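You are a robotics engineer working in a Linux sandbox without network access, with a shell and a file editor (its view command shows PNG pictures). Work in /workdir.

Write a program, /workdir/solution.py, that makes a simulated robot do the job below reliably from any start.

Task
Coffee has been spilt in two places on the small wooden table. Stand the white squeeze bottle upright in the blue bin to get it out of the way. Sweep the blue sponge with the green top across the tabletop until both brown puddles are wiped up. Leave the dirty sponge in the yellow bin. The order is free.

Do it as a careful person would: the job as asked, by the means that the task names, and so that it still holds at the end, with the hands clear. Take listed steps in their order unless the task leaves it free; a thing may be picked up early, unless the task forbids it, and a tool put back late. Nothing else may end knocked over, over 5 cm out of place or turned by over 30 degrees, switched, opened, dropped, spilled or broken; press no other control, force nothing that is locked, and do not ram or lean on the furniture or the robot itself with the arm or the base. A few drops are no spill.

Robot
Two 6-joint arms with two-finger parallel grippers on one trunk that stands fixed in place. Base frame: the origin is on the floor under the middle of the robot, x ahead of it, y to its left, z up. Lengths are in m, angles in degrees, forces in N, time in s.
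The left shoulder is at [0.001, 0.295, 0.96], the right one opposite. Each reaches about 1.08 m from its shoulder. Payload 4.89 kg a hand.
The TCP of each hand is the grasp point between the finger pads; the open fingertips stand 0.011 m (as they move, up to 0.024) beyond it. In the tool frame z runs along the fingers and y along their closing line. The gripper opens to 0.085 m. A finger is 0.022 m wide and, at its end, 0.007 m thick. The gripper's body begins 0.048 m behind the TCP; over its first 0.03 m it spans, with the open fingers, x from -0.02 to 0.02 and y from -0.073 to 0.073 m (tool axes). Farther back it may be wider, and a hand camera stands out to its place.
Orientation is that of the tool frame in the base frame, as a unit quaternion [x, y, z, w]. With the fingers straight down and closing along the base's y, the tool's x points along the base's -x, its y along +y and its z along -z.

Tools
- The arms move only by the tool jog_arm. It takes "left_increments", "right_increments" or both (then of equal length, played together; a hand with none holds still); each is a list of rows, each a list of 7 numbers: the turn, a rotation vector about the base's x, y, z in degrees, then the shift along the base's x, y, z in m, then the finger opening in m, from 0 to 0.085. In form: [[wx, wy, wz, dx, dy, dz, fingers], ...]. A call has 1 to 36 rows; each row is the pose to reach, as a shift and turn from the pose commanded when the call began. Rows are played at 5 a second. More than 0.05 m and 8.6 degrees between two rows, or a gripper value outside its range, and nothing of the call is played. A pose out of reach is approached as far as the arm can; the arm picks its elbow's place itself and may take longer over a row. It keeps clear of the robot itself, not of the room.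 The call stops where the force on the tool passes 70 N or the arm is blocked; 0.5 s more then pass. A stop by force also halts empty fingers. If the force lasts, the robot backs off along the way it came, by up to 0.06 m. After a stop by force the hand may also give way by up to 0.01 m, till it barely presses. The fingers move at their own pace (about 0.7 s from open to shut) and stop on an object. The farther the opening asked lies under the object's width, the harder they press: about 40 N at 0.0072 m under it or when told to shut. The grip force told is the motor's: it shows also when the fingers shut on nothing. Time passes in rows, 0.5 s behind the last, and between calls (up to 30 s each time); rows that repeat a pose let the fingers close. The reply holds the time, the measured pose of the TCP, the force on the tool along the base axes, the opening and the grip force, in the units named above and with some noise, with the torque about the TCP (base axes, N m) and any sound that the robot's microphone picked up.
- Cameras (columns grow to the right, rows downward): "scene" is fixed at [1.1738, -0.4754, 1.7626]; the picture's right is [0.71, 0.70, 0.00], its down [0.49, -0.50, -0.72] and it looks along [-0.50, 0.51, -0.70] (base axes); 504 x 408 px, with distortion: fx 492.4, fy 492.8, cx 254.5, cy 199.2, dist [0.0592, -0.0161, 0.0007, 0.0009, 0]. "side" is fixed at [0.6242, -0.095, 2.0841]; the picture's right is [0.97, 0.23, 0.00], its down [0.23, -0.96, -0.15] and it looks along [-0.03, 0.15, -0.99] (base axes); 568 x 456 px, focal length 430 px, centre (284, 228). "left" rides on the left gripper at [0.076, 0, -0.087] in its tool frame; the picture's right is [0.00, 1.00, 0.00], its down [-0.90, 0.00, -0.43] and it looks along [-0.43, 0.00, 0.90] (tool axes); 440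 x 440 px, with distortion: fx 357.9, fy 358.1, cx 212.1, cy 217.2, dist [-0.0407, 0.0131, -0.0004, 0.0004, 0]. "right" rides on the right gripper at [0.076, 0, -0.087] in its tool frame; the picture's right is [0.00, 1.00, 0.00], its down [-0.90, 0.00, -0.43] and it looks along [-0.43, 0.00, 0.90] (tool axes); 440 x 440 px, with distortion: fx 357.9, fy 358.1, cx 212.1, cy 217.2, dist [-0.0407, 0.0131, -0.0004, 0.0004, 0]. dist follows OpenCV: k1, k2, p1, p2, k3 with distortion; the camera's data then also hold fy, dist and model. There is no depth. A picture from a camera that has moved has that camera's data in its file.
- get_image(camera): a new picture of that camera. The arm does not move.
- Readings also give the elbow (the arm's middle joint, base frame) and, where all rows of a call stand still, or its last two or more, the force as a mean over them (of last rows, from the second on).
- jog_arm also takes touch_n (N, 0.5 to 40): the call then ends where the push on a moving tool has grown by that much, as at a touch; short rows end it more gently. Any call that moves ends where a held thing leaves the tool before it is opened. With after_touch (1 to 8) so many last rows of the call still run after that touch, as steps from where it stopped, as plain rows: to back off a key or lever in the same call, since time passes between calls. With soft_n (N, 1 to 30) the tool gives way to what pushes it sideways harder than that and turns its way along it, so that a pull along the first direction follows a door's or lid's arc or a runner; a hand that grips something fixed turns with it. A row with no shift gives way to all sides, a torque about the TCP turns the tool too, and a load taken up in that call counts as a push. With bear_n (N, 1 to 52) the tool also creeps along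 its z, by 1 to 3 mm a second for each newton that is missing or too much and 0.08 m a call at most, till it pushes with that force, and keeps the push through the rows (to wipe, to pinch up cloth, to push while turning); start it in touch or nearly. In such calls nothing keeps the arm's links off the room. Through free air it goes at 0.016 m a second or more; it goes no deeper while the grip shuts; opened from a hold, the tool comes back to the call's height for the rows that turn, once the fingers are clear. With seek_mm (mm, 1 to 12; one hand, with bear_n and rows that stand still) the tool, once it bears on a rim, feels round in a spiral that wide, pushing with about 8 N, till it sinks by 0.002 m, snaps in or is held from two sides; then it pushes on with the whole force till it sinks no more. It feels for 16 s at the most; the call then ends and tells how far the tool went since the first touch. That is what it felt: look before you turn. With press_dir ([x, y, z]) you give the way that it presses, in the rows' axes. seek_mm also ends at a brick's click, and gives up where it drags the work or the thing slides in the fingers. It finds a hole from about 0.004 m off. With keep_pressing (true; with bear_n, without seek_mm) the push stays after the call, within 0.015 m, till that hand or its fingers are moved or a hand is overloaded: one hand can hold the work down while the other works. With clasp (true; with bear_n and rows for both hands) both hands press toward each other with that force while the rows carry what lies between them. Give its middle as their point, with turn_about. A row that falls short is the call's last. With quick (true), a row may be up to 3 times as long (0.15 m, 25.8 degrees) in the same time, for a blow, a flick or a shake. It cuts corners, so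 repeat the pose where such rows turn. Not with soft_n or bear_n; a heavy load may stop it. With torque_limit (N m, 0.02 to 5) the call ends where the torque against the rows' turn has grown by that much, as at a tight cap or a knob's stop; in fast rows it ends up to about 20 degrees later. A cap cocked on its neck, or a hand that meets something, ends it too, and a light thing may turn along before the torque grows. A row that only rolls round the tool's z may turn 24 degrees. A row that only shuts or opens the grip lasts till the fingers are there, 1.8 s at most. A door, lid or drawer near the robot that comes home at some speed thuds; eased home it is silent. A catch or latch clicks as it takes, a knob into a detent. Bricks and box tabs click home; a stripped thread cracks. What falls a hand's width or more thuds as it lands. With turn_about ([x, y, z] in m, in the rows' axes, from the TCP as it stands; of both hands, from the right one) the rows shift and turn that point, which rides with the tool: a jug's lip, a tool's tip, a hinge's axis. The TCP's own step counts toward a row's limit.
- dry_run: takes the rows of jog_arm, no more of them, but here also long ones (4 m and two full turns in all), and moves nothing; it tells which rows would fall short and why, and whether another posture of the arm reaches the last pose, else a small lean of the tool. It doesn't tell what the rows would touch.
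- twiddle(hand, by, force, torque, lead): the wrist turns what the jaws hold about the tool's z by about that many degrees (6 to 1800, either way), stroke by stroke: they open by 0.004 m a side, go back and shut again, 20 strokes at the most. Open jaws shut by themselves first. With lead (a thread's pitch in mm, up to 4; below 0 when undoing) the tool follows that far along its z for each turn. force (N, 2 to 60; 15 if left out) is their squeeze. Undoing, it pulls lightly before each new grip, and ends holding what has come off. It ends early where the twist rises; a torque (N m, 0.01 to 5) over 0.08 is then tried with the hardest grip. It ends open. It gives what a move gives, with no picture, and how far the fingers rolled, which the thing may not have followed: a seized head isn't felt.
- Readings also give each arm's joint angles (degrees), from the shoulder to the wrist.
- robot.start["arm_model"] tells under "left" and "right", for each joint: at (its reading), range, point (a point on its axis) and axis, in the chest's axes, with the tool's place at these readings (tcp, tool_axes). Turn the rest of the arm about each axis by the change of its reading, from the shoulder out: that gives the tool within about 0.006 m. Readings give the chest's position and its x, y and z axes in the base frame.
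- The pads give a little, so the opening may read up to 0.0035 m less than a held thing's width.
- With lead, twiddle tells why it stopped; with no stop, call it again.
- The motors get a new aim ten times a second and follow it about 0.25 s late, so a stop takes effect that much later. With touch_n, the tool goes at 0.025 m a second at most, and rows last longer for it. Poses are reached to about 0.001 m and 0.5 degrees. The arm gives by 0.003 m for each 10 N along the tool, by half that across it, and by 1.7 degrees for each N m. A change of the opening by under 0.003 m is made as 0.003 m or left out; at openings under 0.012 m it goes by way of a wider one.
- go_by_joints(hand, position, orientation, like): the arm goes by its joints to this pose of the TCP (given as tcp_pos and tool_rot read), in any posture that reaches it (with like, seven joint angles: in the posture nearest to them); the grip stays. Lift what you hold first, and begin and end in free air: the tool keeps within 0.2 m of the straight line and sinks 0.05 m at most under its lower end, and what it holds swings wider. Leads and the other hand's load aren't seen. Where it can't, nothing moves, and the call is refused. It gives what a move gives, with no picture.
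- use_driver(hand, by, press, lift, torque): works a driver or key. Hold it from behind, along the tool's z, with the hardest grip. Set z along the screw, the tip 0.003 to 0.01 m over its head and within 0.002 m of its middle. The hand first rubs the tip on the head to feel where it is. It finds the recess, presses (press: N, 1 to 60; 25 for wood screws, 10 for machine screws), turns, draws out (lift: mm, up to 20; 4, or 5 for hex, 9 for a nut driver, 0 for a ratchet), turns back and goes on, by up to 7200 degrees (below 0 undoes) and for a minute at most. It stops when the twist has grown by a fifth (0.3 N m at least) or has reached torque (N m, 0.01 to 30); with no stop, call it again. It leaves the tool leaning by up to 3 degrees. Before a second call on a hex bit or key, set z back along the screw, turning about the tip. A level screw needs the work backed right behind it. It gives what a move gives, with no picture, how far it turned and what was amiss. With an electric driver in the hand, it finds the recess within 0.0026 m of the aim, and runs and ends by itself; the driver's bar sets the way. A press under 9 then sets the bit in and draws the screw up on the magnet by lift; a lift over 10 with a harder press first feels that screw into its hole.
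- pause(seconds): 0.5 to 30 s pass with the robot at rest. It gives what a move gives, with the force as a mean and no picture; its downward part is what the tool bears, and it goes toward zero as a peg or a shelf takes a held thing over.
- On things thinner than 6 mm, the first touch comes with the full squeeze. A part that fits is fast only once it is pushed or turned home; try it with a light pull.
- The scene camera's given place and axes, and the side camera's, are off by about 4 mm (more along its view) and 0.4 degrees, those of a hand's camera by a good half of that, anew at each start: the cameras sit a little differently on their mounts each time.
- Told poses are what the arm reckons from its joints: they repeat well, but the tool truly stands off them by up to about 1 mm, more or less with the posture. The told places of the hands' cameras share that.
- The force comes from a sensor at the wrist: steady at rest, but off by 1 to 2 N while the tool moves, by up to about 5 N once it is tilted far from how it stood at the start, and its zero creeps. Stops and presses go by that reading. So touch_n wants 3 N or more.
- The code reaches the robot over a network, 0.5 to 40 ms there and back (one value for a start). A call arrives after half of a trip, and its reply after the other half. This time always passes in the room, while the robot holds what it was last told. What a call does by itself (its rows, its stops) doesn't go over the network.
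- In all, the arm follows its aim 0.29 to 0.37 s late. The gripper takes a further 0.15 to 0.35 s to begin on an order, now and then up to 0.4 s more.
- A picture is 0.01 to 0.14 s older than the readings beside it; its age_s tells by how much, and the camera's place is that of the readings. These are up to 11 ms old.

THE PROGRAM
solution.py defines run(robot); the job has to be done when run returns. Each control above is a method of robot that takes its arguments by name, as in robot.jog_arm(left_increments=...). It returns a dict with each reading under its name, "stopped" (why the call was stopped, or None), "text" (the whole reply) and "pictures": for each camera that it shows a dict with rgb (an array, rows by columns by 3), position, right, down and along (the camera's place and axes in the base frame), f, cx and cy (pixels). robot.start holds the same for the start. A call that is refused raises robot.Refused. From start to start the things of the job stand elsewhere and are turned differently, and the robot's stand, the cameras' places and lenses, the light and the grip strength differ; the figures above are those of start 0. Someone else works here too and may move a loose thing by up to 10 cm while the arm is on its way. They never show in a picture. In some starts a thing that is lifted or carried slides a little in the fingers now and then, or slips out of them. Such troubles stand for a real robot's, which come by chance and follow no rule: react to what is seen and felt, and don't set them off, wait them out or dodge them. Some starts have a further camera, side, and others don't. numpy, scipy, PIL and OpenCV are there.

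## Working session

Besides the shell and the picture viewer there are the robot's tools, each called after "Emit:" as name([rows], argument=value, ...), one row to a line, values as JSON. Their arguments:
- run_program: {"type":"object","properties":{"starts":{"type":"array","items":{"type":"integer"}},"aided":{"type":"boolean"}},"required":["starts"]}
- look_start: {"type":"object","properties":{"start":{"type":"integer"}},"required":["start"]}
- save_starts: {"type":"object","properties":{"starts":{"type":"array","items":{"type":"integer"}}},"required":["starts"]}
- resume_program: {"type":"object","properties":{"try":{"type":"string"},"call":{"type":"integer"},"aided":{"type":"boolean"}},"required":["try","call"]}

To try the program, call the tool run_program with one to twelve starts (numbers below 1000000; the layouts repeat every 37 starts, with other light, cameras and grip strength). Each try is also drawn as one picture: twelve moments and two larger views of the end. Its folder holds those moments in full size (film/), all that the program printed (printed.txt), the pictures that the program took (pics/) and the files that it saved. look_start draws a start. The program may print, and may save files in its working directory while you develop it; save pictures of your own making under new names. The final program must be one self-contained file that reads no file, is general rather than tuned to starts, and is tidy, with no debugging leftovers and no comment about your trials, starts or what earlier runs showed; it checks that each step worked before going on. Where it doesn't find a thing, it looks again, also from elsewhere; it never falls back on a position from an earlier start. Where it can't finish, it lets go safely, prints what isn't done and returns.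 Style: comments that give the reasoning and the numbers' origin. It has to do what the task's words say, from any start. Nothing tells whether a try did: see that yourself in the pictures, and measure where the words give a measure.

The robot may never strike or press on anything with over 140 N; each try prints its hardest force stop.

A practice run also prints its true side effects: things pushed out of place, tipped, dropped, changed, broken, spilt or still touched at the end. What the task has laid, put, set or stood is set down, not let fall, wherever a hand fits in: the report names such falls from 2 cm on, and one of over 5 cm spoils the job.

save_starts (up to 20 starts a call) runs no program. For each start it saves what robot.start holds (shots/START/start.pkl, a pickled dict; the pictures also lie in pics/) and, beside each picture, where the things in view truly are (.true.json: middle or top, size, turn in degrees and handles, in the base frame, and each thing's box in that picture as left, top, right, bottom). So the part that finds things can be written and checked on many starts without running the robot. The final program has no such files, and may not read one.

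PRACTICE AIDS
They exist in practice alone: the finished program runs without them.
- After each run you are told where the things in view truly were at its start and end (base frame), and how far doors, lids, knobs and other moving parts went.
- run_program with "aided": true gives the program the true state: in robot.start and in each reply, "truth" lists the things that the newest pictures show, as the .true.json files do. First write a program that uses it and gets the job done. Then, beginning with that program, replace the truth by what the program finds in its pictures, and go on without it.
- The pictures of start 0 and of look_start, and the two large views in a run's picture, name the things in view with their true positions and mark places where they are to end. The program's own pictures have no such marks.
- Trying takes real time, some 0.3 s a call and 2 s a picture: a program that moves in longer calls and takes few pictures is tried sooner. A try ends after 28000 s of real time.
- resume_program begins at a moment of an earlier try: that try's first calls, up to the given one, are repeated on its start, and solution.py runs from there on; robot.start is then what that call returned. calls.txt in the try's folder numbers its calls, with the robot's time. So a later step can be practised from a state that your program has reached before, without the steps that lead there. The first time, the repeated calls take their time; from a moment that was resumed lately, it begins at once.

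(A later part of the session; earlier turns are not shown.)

```bash
cd /workdir/dev; cat f_job.py
```

```text
# --------------------------------------------------------------------------------------- bottle

# The bottle is taken by its body, as low as the bin's rim allows and 8 mm short of its axis: there
# the leaning pads have their longest line of contact.  10 mm under its width gives the full
# squeeze.  With the camera on top, the hand sees where it is going, so those grips come first.
BOTTLE_GRIPS = [Grip(side * lean, height, side * 0.008, 0.058) for side in (1, -1)
                for lean, height in ((55, 0.112), (55, 0.122), (68, 0.122), (68, 0.132))]
SLIDE = 0.05                       # the bottle can slide this far before the pads lose it
HOP = BLUE_SIZE[2] + SLIDE         # so at this lift it clears the rim in any case


def bottle_places(hand, grip):
    """Hand poses that stand the bottle in the blue bin, and how tight or off-centre each is."""
    options = grid(np.arange(-0.032, 0.033, 0.008), [-0.008, 0, 0.008], [BIN_WALL],
                   np.arange(0, 360, 10))
    feet = hand.world.things["blue"].world(options[:, :3])
    poses, body = hand.arm.unwound(grip.poses(feet, options[:, 3])), hand_balls(OPEN)
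    gaps = hand.gaps(poses, body, skip=["bottle"])
    free = (gaps > TIGHT) & (hand.gaps(shifted(poses, HOP * UP), body, skip=["bottle"]) > FREE)
    costs = 40 * np.maximum(0.012 - gaps, 0) + np.abs(options[:, :2]) @ [3, 15]
    return poses[free], costs[free]


def plan_bottle(world):
    """The hand, grip and place that suit best; without a place if that hand cannot fetch it."""
    plans = []
    for rank, grip in enumerate(BOTTLE_GRIPS):
        for hand in world.hands:
            places, place_costs = bottle_places(hand, grip)
            if not len(places):
                continue
            _, grasps, grasp_costs = hand.approaches("bottle", grip)
            costs = place_costs + (effort(grasps[:, None], places)
                                   + grasp_costs[:, None]).min(0, initial=10) + 0.1 * rank
            plans.append((costs.min(), hand, grip, places[costs.argmin()] if len(grasps) else None))
        if plans and min(plan[0] for plan in plans) < 0.6 + 0.1 * rank:
            break
    if not plans:
        raise Trouble("no hand can reach into the blue bin")
    return min(plans, key=lambda plan: plan[0])[1:]


def plan_hop(hand):
    """A pose low beside the blue bin, from which to lift the bottle over, and its place inside."""
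    places, costs = bottle_places(hand, hand.grip)
    for place in places[np.argsort(costs + 0.5 * effort(hand.pose, places))[:8]]:
        options = grid(np.arange(0.1, 0.25, 0.02), np.arange(0, 360, 20))
        ready = shifted(hand.carry_pose(place), options[:, :1] * level(options[:, 1]))
        high = shifted(ready, (HOP - CARRY) * UP)
        above = np.tile(shifted(place, HOP * UP), (len(ready), 1))
        free = np.minimum(hand.leg_gaps(ready, high, steps=6), hand.leg_gaps(high, above, steps=6))
        costs = (2 * options[:, 0] + effort(hand.pose, ready)
                 + (hand.world.things["table"].room(ready[:, :3]) < 0.05))
        if (free > FREE).any():
            return ready[np.where(free > FREE, costs, np.inf).argmin()], place
    raise Trouble("the bottle cannot be lifted into the blue bin")


def lift_over_rim(hand):
    """Carry the bottle low to the blue bin and lift it over the rim; returns its place inside."""
    world, above = hand.world, False
    ready, place = plan_hop(hand)
    for _ in range(5):
        if above:
            hand.follow([shifted(ready, (HOP - CARRY) * UP), shifted(place, HOP * UP)], 0.045)
        else:
            hand.go(ready, low=True)
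        known = world.things["blue"].corners()
        world.look(hand)
        need(world, "blue")
        stayed = np.abs(world.things["blue"].corners() - known).max() < 0.008
        if above and stayed:
            return place
        if hand.slid:
            raise Trouble("the bottle has slid in the fingers")
        if above:
            places, costs = bottle_places(hand, hand.grip)
            if not len(places):
                raise Trouble(f"the blue bin was moved out of the {hand.name} hand's reach")
            ready = hand.carry_pose(hand.pose)
            place = places[(costs + effort(hand.pose, places)).argmin()]
            hand.watch([shifted(place, HOP * UP)])
        else:
            ready, place = plan_hop(hand)
            above = stayed and effort(hand.pose, ready) < 0.045
            if above:
                hand.go(ready, low=True)
    raise Trouble("the blue bin does not keep still")


def stand_bottle(world):
    find(world, "blue", "bottle")
    plan_bottle(world)[0].look_at(world.things["blue"].corners(), "blue")
    find(world, "blue", "bottle")
    hand, grip, place = plan_bottle(world)
    # If it has slipped into the bin, it is only taken up again to be set down properly.
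    inside = world.things["blue"].room(world.things["bottle"].at) > 0
    if place is None or not (inside or world.things["bottle"].upright()):
        pass_on(world, "bottle", BOTTLE_GRIPS, hand, grip)
        raise Replan
    hand.pick("bottle", grip, place)
    if inside:
        hand.go(shifted(place, CARRY * UP))
    else:
        place = lift_over_rim(hand)
        hand.follow([shifted(place, (SLIDE + 0.005) * UP)], 0.04)
    hand.set_down(place)
    hand.back_off()
    world.look(hand)


def bottle_stands(world):
    bottle, blue = world.things.get("bottle"), world.things.get("blue")
    return bool("bottle" in world.seen and blue and bottle.upright() and blue.room(bottle.at) > 0.02)


# --------------------------------------------------------------------------------------- sponge

# The sponge is taken across its width, near its tail, by a hand that leans along it: that reaches
# farthest, and lets the sponge go deep into the yellow bin while the wide knuckles stay outside.
# Squeezed to 34 mm it holds with 6 to 7 N; the shut fingertips then stay 8 mm above its sole.
WIPE_GRIP = Grip(45, 0.033, 0.026, 0.034)
SPONGE_GRIPS = [WIPE_GRIP] + [Grip(lean, 0.035, back, 0.034)
                              for lean in (25, 0, -25) for back in (0, 0.02, -0.02)]
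SPONGE_FREE = 0.068                # the opening at which it is released
SWATH = 0.018                      # half a lane; the sponge clears 0.031, so most spots get two
NOSE = 0.043                       # it wipes this far ahead of its middle
PUDDLE_REACH = 0.085               # a puddle is up to 0.13 long


def take_sponge(hand, toward=None):
    if hand.load:
        return
    world = hand.world
    if not hand.other.load:
        find(world, "sponge")
    if hand.other.load or not len(hand.approaches("sponge", WIPE_GRIP)[0]):
        pass_on(world, "sponge", SPONGE_GRIPS, hand, WIPE_GRIP)
    hand.pick("sponge", WIPE_GRIP, toward)


def patches(mask, least):
    """The connected patches of a map that have at least so many cells, the largest first."""
    labels, count = ndimage.label(mask)
    sizes = np.bincount(labels.ravel(), minlength=count + 1)[1:]
    return [labels == k + 1 for k in np.argsort(-sizes) if sizes[k] >= least]


def nearest_hand(world, point):
    """The hand that is to look at a point: the one that holds something, else the nearer."""
    return min(world.hands, key=lambda h: (not h.load, np.linalg.norm(h.arm.base - point)))


def find_puddles(world):
    """The zones of the table top round both puddles; hidden parts are looked at if need be."""
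    for _ in range(5):
        puddles = patches(world.coffee, 100)[:2]       # a ninth of a puddle
        unseen = patches(np.isinf(world.seen_from) & world.uncovered(), 100)
        if len(puddles) == 2 or not unseen:
            break
        nearest_hand(world, world.cells[unseen[0]].mean(0)).look_at(world.cells[unseen[0]])
    return [np.linalg.norm(world.cells - world.cells[puddle].mean(0), axis=-1) < PUDDLE_REACH
            for puddle in puddles]


def inspect(world, zone):
    """The coffee in a zone, after looking closely at all of it that no close look has shown."""
    for _ in range(3):
        unseen = zone & (world.seen_from > CLOSE) & world.uncovered()
        if unseen.sum() < 0.03 * zone.sum():
            break
        nearest_hand(world, world.cells[zone].mean(0)).look_at(world.cells[unseen])
    # A speck of under 4 cells (25 mm2) is no more than grain.
    return sum(patches(zone & world.coffee & world.uncovered(), 4), np.zeros_like(zone)) > 0


def plan_strokes(hand, dirt):
    """Forward strokes (first and last pose) that cover the points, and the share they cover."""
    grip = WIPE_GRIP.settled("sponge")
    centre = dirt.mean(0)
    reach = np.linalg.norm(dirt - centre, axis=1).max()
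    headings, lanes = np.arange(0, 360, 15), np.arange(-reach - SWATH, reach + SWATH, 0.008)
    steps = np.arange(-reach - 0.06, reach + 0.02, 0.006)
    heading, lane, step = grid(headings, lanes, steps).T
    feet = centre + level(heading + 90) * lane[:, None] + level(heading) * step[:, None]
    poses = hand.arm.unwound(grip.poses(feet, heading))
    free = hand.gaps(poses, grip.body("sponge"), skip=["table", "sponge"]) > TIGHT
    free &= hand.arm.reaches(shifted(poses, CARRY * UP))
    candidates = []
    for (heading, lane), line, ok in zip(grid(headings, lanes), poses.reshape(-1, len(steps), 6),
                                         free.reshape(-1, len(steps))):
        along, across = level(np.array([heading, heading + 90])) @ (dirt - centre).T
        for run in map(np.flatnonzero, patches(ok, 6)):
            # It sweeps only what its nose reaches and its middle was behind at the start.
            covers = ((np.abs(across - lane) < SWATH) & (along > steps[run[0]] - 0.01)
                      & (along < steps[run[-1]] + NOSE))
            candidates.append((covers, along, steps[run], line[run]))
    strokes, left, last = [], np.ones(len(dirt), bool), hand.pose
    while candidates:
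        covers, along, marks, line = max(candidates, key=lambda c: (c[0] & left).sum() / (
            1 + abs(c[3][0, 3] - last[3]) / (90 if strokes else 400)))
        along = along[covers & left]
        if not len(along):
            break
        # Begin with the nose just short of the coffee and end with the middle past it.
        first = np.clip(np.searchsorted(marks, along.min() - 0.055), 0, len(marks) - 6)
        last = line[np.clip(np.searchsorted(marks, along.max() + 0.01), first + 5, len(marks) - 1)]
        strokes.append((line[first], last))
        left &= ~covers
    return strokes, 1 - left.mean()


def sweep(hand, first, last):
    hand.go(hand.carry_pose(first), low=True)
    # 10 mm under the height of the first touch, the fingertips are still 5 mm off the table.
    if not hand.feel_to(shifted(first, -0.01 * UP)) or hand.pose[2] > first[2] + 0.015:
        raise Trouble("the sponge does not meet the table where it should")
    # The sponge gives 1.4 mm for each N: 2 mm more make the touch 3 to 4 N.
    down = (hand.pose[2] - 0.002 - first[2]) * UP
    hand.follow([shifted(first, down), shifted(last, down), hand.carry_pose(last)], 0.012)
    if not hand.squeezes():
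        hand.set_state(hand.opening)
        raise Trouble("the sponge was lost while wiping")


def wipe(world, zone):
    """Sweep a puddle, look, and sweep what is left, until nothing is."""
    for _ in range(5):
        dirt = inspect(world, zone)
        if not dirt.any():
            return
        # Two cells more all round make up for the error of the look.
        points = world.cells[ndimage.binary_dilation(dirt, iterations=2) & world.uncovered()]
        need(world, "yellow")
        plans = []
        for hand in sorted(world.hands, key=lambda h: (
                not h.load, np.linalg.norm(h.arm.base - world.things["yellow"].at))):
            plans.append((*plan_strokes(hand, points), hand))
            if plans[-1][1] > 0.9:
                break
        strokes, _, hand = max(plans, key=lambda plan: plan[1])
        if not strokes:
            raise Trouble("no hand can sweep the rest of a puddle")
        if not hand.load:
            take_sponge(hand, strokes[0][0])
            strokes = plan_strokes(hand, points)[0]
        world.seen_from[zone] = np.inf                 # what was seen here no longer holds
        for stroke in strokes:
            sweep(hand, *stroke)
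    if inspect(world, zone).any():
        raise Trouble("some coffee stays on the table")


def plan_discard(hand):
    """The pose that lays the sponge lowest in the yellow bin, the way in, and what drop is left."""
    yellow, grip = hand.world.things["yellow"], WIPE_GRIP.settled("sponge")
    load, fingers = grip.load("sponge"), hand_balls(SPONGE_FREE)
    outward = azimuth_of(yellow.at - hand.arm.base)
    across = np.arange(-0.032, 0.033, 0.008)
    poses = grid(across, across, [BIN_WALL + SPONGE_SIZE[2] / 2], outward + np.arange(-90, 91, 10),
                 grip.lean + np.arange(-20, 11, 5), np.arange(-20, 21, 10))
    poses[:, :3] = yellow.world(poses[:, :3]) - tool_axes(poses) @ load[:, :3].mean(0)
    poses = poses[hand.arm.reaches(poses)]
    corners = carried(load[np.unique((load[:, :3] @ grid(*[[-1, 0, 1]] * 3).T).argmax(0))], poses)
    inside = yellow.room(corners).min(1) > TIGHT
    poses, corners = hand.arm.unwound(poses[inside]), corners[inside]
    points = carried(fingers, poses)
    tight, roomy = (np.maximum(yellow.lift_for(points, fingers[:, 3], margin),
                               yellow.lift_for(corners, 0, 0)) for margin in (TIGHT, 2 * TIGHT))
    # Take the wider margin where it costs little; up to 1 cm the sponge just flops.
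    drops = np.where(roomy < np.maximum(tight + 0.005, 0.015), roomy, tight + 1e-4)
    costs = (np.maximum(drops, 0.01) + 0.1 * roomy + 0.004 * effort(hand.pose, poses)
             + 1e-4 * np.abs(poses[:, 4:] - [grip.lean, 0]).sum(1))
    poses = shifted(poses, drops[:, None] * UP)
    order = np.argsort(costs)
    order = order[hand.arm.reaches(poses[order])]
    body = np.concatenate([fingers, load])
    for batch in np.array_split(order[:1500], 30):
        goals = poses[batch]
        rise = (yellow.lift_for(carried(load, goals), 0, 0.1) - 0.1 + 1.5 * FREE)[:, None]
        # At the end of its reach the arm cannot rise straight, only while drawing back.
        for slope in (0, 0.3, 0.6, 1):
            entries = shifted(goals, rise * (UP - slope * level(outward)))
            near = goals + 0.1 * (entries - goals)
            free = ((hand.leg_gaps(near, entries, body, ["sponge"]) > 0.6 * TIGHT)
                    & (hand.gaps(entries, body, ["sponge"]) > FREE))
            if free.any():
                return goals[free.argmax()], entries[free.argmax()], drops[batch][free.argmax()]
    return None, None, np.inf


def discard_sponge(world):
    find(world, "yellow")
    hands = sorted(world.hands, key=lambda h: (
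        not h.load, np.linalg.norm(h.arm.base - world.things["yellow"].at)))
    # A drop of over 4 cm is too near to letting it fall.
    hand = next((hand for hand in hands if plan_discard(hand)[2] < 0.04), None)
    if hand is None:
        raise Trouble("no hand can lay the sponge in the yellow bin")
    take_sponge(hand)
    for looks in range(4):
        goal, entry, drop = plan_discard(hand)
        if goal is None:
            raise Trouble("the yellow bin is out of reach now")
        if looks and effort(hand.pose, entry) < 0.03:
            break
        hand.go(entry)
        world.look(hand)
        need(world, "yellow")
    hand.go(entry)
    hand.feel_to(goal)
    if effort(hand.pose, goal) + drop > 0.045:
        hand.follow([entry], 0.01)
        raise Trouble("the hand was held up on its way into the yellow bin")
    hand.let_go(SPONGE_FREE)
    hand.follow([entry], 0.008)
    world.look(hand)
    hand.let_go()


def sponge_discarded(world):
    sponge, yellow = world.things.get("sponge"), world.things.get("yellow")
    return bool(sponge and yellow and yellow.room(sponge.at) > 0.01)


# ------------------------------------------------------------------------------------------ job

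def need(world, name):
    if name not in world.things:
        raise Trouble(f"lost sight of the {name} thing")


def find(world, *names):
    """Make sure that things are known, by looking over the table part by part if they are not."""
    quarters = world.things["table"].world(grid([-0.26, 0, 0.26], [-0.14, 0.14], [0]))
    for spot in quarters:
        if all(name in world.things for name in names):
            return
        nearest_hand(world, spot).look_at(spot + grid([-0.1, 0, 0.1], [-0.1, 0, 0.1], [0]))
    for name in names:
        need(world, name)


def put_aside(hand, taker=None, grip=None):
    """Set the load down on a free, dry spot near by, where the taker's grip can get at it."""
    world, name = hand.world, hand.load
    spots = world.cells[::12, ::12].reshape(-1, 3)
    spots = spots[world.things["table"].room(spots) > 0.07]
    if world.coffee.any():
        spots = spots[cKDTree(world.cells[world.coffee]).query(spots)[0] > 0.07]
    index, headings = grid(np.arange(len(spots)), np.arange(0, 360, 15)).T
    feet = spots[index.astype(int)]
    goals = hand.arm.unwound(hand.grip.poses(feet, headings))
    order = np.argsort(effort(hand.pose, goals))
    for batch in np.array_split(order, 20):
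        free = hand.gaps(goals[batch], hand.grip._replace(opening=OPEN).body(name), ["table"]) > FREE
        free &= hand.gaps(shifted(goals[batch], 3 * CARRY * UP)) > FREE
        if taker:
            # With 10 degrees to spare either way: the thing will not lie exactly as it was set.
            free &= np.any([np.all([taker.gaps(shifted(grasps, -back * tool_axes(grasps)[..., 2]),
                                               hand_balls(OPEN), ["table"]) > 0.03
                                    for spare in (-10, 0, 10) for back in (0, STANDOFF)
                                    for grasps in [grip.poses(feet[batch],
                                                              headings[batch] + turn + spare)]], 0)
                            for turn in (0, 180)], 0)
        if free.any():
            goal = goals[batch][free.argmax()]
            hand.go(hand.carry_pose(goal), low=True)
            hand.set_down(goal)
            hand.back_off()
            return world.look(hand)
    raise Trouble(f"there is no free spot for the {name}")


def pass_on(world, name, grips, taker, grip):
    """Have either hand move a thing to where the taker's grip can get at it."""
    giver = taker.other
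    if not giver.load:
        ways = [(costs.min() + 0.05 * rank, hand, spare) for rank, spare in enumerate(grips)
                for hand in world.hands for costs in hand.approaches(name, spare)[2:] if len(costs)]
        if not ways:
            raise Trouble(f"no hand can get at the {name}")
        _, giver, spare = min(ways, key=lambda way: way[0])
        giver.pick(name, spare)
    put_aside(giver, taker, grip)


def recover(world, keep=None):
    """After a mishap: put down what is held, unless it is to be kept, get clear and look again."""
    for hand in world.hands:
        if hand.load and not hand.squeezes():
            hand.set_state(hand.opening)
        if hand.load and hand.load != keep:
            put_aside(hand)
        elif not hand.load and effort(hand.pose, hand.parking) > 0.02:
            hand.let_go()
            hand.back_off()
            world.look(hand)


def persist(world, step, done, keep=None):
    """Try a step until its result is seen, five times at most."""
    for _ in range(5):
        try:
            step()
            if done():
                return True
        except Trouble as trouble:
            print("Trouble:", trouble)
            try:
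                recover(world, keep)
            except Trouble as more:
                print("Trouble:", more)
    return False


def run(robot):
    world = World(robot)
    for hand in world.hands:
        hand.park()
    stands = persist(world, lambda: stand_bottle(world), lambda: bottle_stands(world))
    zones = find_puddles(world)
    yellow = world.things["yellow"]
    nearest_hand(world, yellow.at).look_at(yellow.corners(), "yellow")
    for zone in zones:
        inspect(world, zone)
    wiped = [persist(world, lambda: wipe(world, zone), lambda: True, "sponge") for zone in zones]
    left = persist(world, lambda: discard_sponge(world), lambda: sponge_discarded(world), "sponge")
    for hand in world.hands:
        hand.park()
    world.look()
    print(stands, wiped, left, bottle_stands(world), sponge_discarded(world))
```

```bash
cd /workdir/dev; cat z_log.py; echo ------; cat mock.py; echo ------; cat lib.py; echo -----; cat t_self.py; echo ----; cat ends.py; cat t_8.py; ls /workdir /workdir/runs 2>/dev/null | head -60; nproc
```

```text
# ---- dev only
import sys, time, builtins, pickle
LOG=open('log.txt','w'); NOW={'t':0,'n':0}
def log(*a): print(f"{NOW['t']:6.1f} #{NOW['n']}",*a,file=LOG,flush=True)
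def fmt(x):
    if isinstance(x,np.ndarray): return str(x.round(3).tolist()) if x.size<=6 else f'<{x.shape}>'
    if isinstance(x,Hand): return x.name
    if isinstance(x,(World,)): return ''
    if isinstance(x,Grip): return f'G{tuple(round(float(v),3) for v in x)}'
    if isinstance(x,(list,tuple)): return '['+' '.join(map(fmt,x[:4]))+']'
    if isinstance(x,float): return f'{x:.3f}'
    return str(x)
def spy(name,obj=None,before=False):
    f=getattr(obj,name) if obj else globals()[name]
    def g(*a,**k):
        if before: log('>',name,*map(fmt,a))
        t=time.process_time(); r=f(*a,**k)
        if not before: log(name,*map(fmt,a),'->',fmt(r),f'({time.process_time()-t:.1f})')
        return r
    setattr(obj,name,g) if obj else globals().__setitem__(name,g)
for n in ('go','pick','set_down','let_go','back_off','look_at'): spy(n,Hand,True)
for n in ('feel_to','bearing'): spy(n,Hand)
for n in ('plan_bottle','plan_hop','plan_discard'): spy(n)
for n in ('sweep','put_aside','recover','pass_on'): spy(n,None,True)
_take=World.take_in; LAST={}
def take_in(w,p):
    t=time.process_time(); _take(w,p); now={k:fmt(t.place) for k,t in w.things.items()}
    log('LOOK',list(p),{k:now.get(k) for k in {*now,*LAST} if now.get(k)!=LAST.get(k)},'coffee',w.coffee.sum() if hasattr(w,'coffee') else None,f'({time.process_time()-t:.1f})'); LAST.clear(); LAST.update(now)
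World.take_in=take_in
_print=print
def print(*a,**k):
    _print(*a,**k)
    if 'file' not in k: log('PRINT',*a)
class Spy:
    def __init__(s,r): s.r=r; s.start=r.start; s.Refused=r.Refused; s.tr={}
    def __getattr__(s,n):
        def f(**k):
            r=getattr(s.r,n)(**k); NOW['n']+=1; NOW['t']=r.get('t',NOW['t'])
            if r.get('stopped') and 'as much as was asked' not in r['stopped']: log('STOP',r['stopped'])
            for line in r['text'].split('\n'):
                if 'sound' in line or 'heard' in line: log('SOUND',line)
            for t in r.get('truth') or []:
                c=np.array(t['centre'])
                if n=='get_image' and np.abs(s.tr.get(t['name'],0)-c).max()>.002: s.tr[t['name']]=c; log('   TRUE',t['name'],t['centre'],t.get('yaw'),t.get('tilt'))
            return r
        return f
_run=run
def run(robot): _run(Spy(robot))
------
"""offline: kinematic robot + truth instead of pictures (after the start)."""
import sys,time,traceback; sys.path.insert(0,'/workdir/dev')
src=''.join(open('/workdir/dev/'+f).read() for f in('a_head.py','b_geom.py','c_view.py','d_world.py','e_hand.py','f_job.py'))
open('/tmp/sol_mock.py','w').write(src); exec(compile(src,'/tmp/sol_mock.py','exec'))
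from truth import *
class Mock:
    class Refused(Exception): pass
    def __init__(s,i): s.start=start(i); s.r={k:v for k,v in s.start.items() if k.startswith(HANDS)}; s.t=0; s.calls=0; s.looks=0; s.low=1
    def jog_arm(s,touch_n=None,**k):
        (key,rows),=k.items(); h=key.split('_')[0]; rows=np.array(rows); s.calls+=1; s.t+=len(rows)*.2+.5
        assert len(rows)<=36
        p=np.array(s.r[h+'_tcp_pos']); R=Rotation.from_quat(s.r[h+'_tool_rot']); hand=s.w.hands[HANDS.index(h)]
        Rs=Rotation.from_rotvec(np.vstack([[0,0,0],rows[:,:3]]),degrees=True)
        assert np.degrees((Rs[1:]*Rs[:-1].inv()).magnitude()).max()<8.6 and np.linalg.norm(np.diff(np.vstack([[0,0,0],rows[:,3:6]]),axis=0),axis=1).max()<.05
        stop=None; r=rows[-1].copy()
        if touch_n and hand.load and hand.load_feel: r[5]+=hand.load_feel; stop='touch'
        s.r[h+'_tcp_pos']=p+r[3:6]; s.r[h+'_tool_rot']=(Rotation.from_rotvec(r[:3],degrees=True)*R).as_quat()
        s.r[h+'_grip_force']=6 if r[6]<.06 else 0
        return dict(s.r,stopped=stop)
    def pause(s,seconds): return dict(s.r,stopped=None)
def look(w,*hands):
    w.robot.looks+=1
    for h in hands:
        axes=tool_axes(h.pose); eye=h.pose[:3]+axes@h.eye; inner=(w.cells-eye)@axes@h.eye_axes.T
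        m=(np.abs(inner[...,:2]/inner[...,2:])<.6).all(-1)&(inner[...,2]>0); d=np.linalg.norm(inner,axis=-1)
        w.seen_from[m]=np.minimum(w.seen_from[m],d[m])
World.look=look
_sweep=sweep
def sweep(hand,a,b):
    _sweep(hand,a,b); w=hand.world; f=level(a[3]); d=w.cells-a[:3]-hand.grip.back*f; u=d@f; v=d@level(a[3]+90)
    w.coffee[(abs(v)<.029)&(u>-.04)&(u<(b-a)[:3]@f+.045)]=False; w.robot.log.append(f's{a[3]:.0f}')
_feel=Hand.feel_to
def feel(h,g,**k):
    h.load_feel=.006 if sys._getframe(1).f_code.co_name in('sweep','set_down') else 0; return _feel(h,g,**k)
Hand.feel_to=feel
def spy(name,fmt,obj=None):
    f=getattr(obj,name) if obj else globals()[name]
    def g(*a,**k):
        t=time.time(); r=f(*a,**k); t=time.time()-t; TM[name]=max(TM.get(name,0),round(t,1)); x=fmt(a,r)
        if x: ROB.log.append(x)
        return r
    setattr(obj,name,g) if obj else globals().__setitem__(name,g)
TM={}
spy('plan_discard',lambda a,r:f'[drop {a[0].name[0]} {r[2]*1000:.0f}]')
spy('pick',lambda a,r:f'pick:{a[0].name[0]}:{a[1][:2]}:{a[2].lean}/{a[2].height}/h{a[0].pose[3]:.0f}',Hand)
spy('plan_strokes',lambda a,r:None if r[1]==1 else f'cov{r[1]:.2f}')
spy('plan_hop',lambda a,r:None); spy('plan_bottle',lambda a,r:None); spy('put_aside',lambda a,r:'aside')
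spy('route',lambda a,r:(None if r is not None else 'NOROUTE'+('low' if a[2] else '')),Hand); spy('look_at',lambda a,r:'L'+a[0].name[0],Hand)
spy('set_down',lambda a,r:f'down:h{a[0].pose[3]:.0f}',Hand)
_init=World.__init__
def init(w,r):
    _init(w,r); r.w=w
    if JIT:
        rng=np.random.default_rng(JIT*100+r.i); name=rng.choice(['bottle','sponge','blue','yellow'])
        for _ in range(200):
            p=w.things[name].place.copy(); p[:3]+=rng.uniform(.04,.1)*level(rng.uniform(0,360)); p[3]+=rng.uniform(-20,20); t=KINDS[name](p)
            pts=np.concatenate([np.linspace(a,b,8) for a in t.corners()[::3] for b in t.corners()[::3]])
            if w.things['table'].room(t.at)>.05 and all(o.distance(pts).min()>.01 and (not isinstance(o,Bin) or o.room(pts).max()<0) for n,o in w.things.items() if n not in('table',name)) and (not isinstance(t,Bin) or t.distance(w.cells[w.coffee]+[0,0,.002]).min()>.01):
                w.things[name]=t; r.log.append('moved:'+name); break
World.__init__=init
JIT=int(sys.argv[1])
for i in (map(int,sys.argv[2:]) if len(sys.argv)>2 else range(37)):
    ROB=Mock(i); ROB.i=i; ROB.log=[]; t=time.time(); print(i,end=': ')
    try: run(ROB)
    except Exception: traceback.print_exc(limit=-3,file=sys.stdout)
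    print(f'   {ROB.t:.0f}s {ROB.calls}c {ROB.looks}l cpu{time.time()-t:.0f}',' '.join(ROB.log),flush=True)
print(TM)
------
import sys,time; sys.path.insert(0,'/workdir/dev')
_src=''.join(open('/workdir/dev/'+f).read() for f in('a_head.py','b_geom.py','c_view.py','d_world.py','e_hand.py','f_job.py'))
open('/tmp/sol_lib.py','w').write(_src); exec(compile(_src,'/tmp/sol_lib.py','exec'))
from truth import *
np.set_printoptions(suppress=True,linewidth=200)
class R0:
    def __init__(s,i): s.start=start(i)
-----
from lib import *
import pickle,re,collections
S=pickle.load(open('/workdir/runs/020_start28/survey.pkl','rb'))
w=World(R0(28)); w.things={}
for h in w.hands: h.pose=h.parking
rows=[]
for name,P,t in S:
    h=w.hands[HANDS.index(name)]; g=h.gaps(P)
    if 'every' in t: rows.append(('ok',g.min())); continue
    m=re.search(r'\(row (\d+): ([^;]*); short by ([\d.]+) m and ([\d.]+)',t); k=int(m[1])-1
    j,l,r=h.arm.solve(P[[k]]); why=m[2][-22:]
    if 'joint' in m[2]: rows.append(('joint',g.min())); continue
    el=l[0,6]; 
    rows.append((why,g[:k+1].min()))
    if len(sys.argv)>1 or g[:k+1].min()>0: print(name[0],why[-9:],m[3],'gap',g[max(k-1,0)].round(3),g[k].round(3),P[k].round(2),j[0].round(0),'elbow',el.round(2),'mastd',np.hypot(el[0]+.08,el[1]).round(3))
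for k in {r[0] for r in rows}:
    v=np.array([r[1] for r in rows if r[0]==k]); print(k,len(v),'neg',(v<=0).sum(),'<FREE',(v<=FREE).sum())
----
import sys,glob,re; sys.path.insert(0,'/workdir/dev')
from vis0 import *
ims=[]
runs=[d for p in sys.argv[1:] for d in sorted(glob.glob(f'/workdir/runs/{p}_start*'),key=lambda d:int(d.split('start')[1]))]
for d in runs:
    f=sorted(glob.glob(d+'/pics/*_scene.png'))[-1]; im=cv2.imread(f); im=cv2.resize(im,(480,388),interpolation=cv2.INTER_AREA)
    cv2.putText(im,d.split('/')[-1],(5,20),0,.6,(0,0,255),2); ims.append(im)
tile(ims,4,'/workdir/dev/v.png')
import sys,time; sys.path.insert(0,'/workdir/dev')
exec(''.join(open('/workdir/dev/'+f).read() for f in('a_head.py','b_geom.py','c_view.py','d_world.py','e_hand.py','f_job.py')))
from truth import *
body=WIPE_GRIP.settled('sponge').body('sponge')
def chk(i,name,*path,place=None):
    T=truth(i); B=KINDS[name](T[name] if place is None else place); arm=Arm(start(i),'right')
    P=sample([np.array(a,float) for a in path]); d=B.distance(carried(body,P))-body[:,3]; i_,j=np.unravel_index(d.argmin(),d.shape)
    J,l,r=arm.solve(P); e=B.distance(l)-r; a,b=np.unravel_index(e.argmin(),e.shape)
    print(i,name,'hand',d.min().round(3),'arm',e.min().round(3),'at',a,len(P),'ball',b,(l[a,b]).round(3),J[a].round(0))
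if __name__=='__main__':
  o=[45,45,0]
  chk(8,'blue',[.687,-.065,.938]+o,[.768,.016,.938]+o); chk(8,'blue',[.673,-.034,.938]+o,[.753,.047,.938]+o); chk(8,'blue',[.752,-.045,.938]+o,[.786,-.011,.938]+o)
  for a,b in (([0.686,0.016],[0.758,0.088]),([0.677,0.042],[0.775,0.139]),([0.698,-0.005],[0.749,0.046])): chk(26,'blue',a+[.938]+o,b+[.938]+o)
  chk(26,'blue',[0.849,0.191,.971,60,45,0],[0.849,0.191,.931,60,45,0]); chk(26,'blue',[0.849,0.191,.931,60,45,0],[0.623,0.044,1.006,60,60,0])
  chk(26,'bottle',[0.849,0.191,.931,60,45,0],[0.623,0.044,1.006,60,60,0],place=[.72,-.25,.904,0,0])
  chk(26,'yellow',[0.849,0.191,.931,60,45,0],[0.623,0.044,1.006,60,60,0])
  for a,b in (([0.757,-0.511],[0.88,-0.388]),([0.739,-0.484],[0.845,-0.378]),([0.792,-0.521],[0.89,-0.424])): chk(28,'blue',a+[.938]+o,b+[.938]+o)
  o=[105,45,0]
  for a,b in (([0.835,-0.287],[0.788,-0.114]),([0.801,-0.284],[0.76,-0.133]),([0.785,-0.257],[0.76,-0.164])): chk(25,'yellow',a+[.938]+o,b+[.938]+o)
/workdir:
dev
pics
runs
shots
solution.py
start0

/workdir/runs:
003_start0
004_start0
005_start0
005_start5
006_start0
006_start5
007_start0
007_start13
007_start21
007_start4
007_start7
007_start9
008_start7
009_start1
010_start1
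010_start4
011_start0
011_start10
011_start11
011_start12
011_start13
011_start2
011_start3
011_start5
011_start6
011_start7
011_start8
011_start9
012_start14
012_start15
012_start16
012_start17
012_start18
012_start19
012_start20
012_start21
012_start22
012_start23
012_start24
012_start25
013_start26
013_start27
013_start28
013_start29
013_start30
013_start31
013_start32
013_start33
013_start34
013_start35
013_start36
2
```

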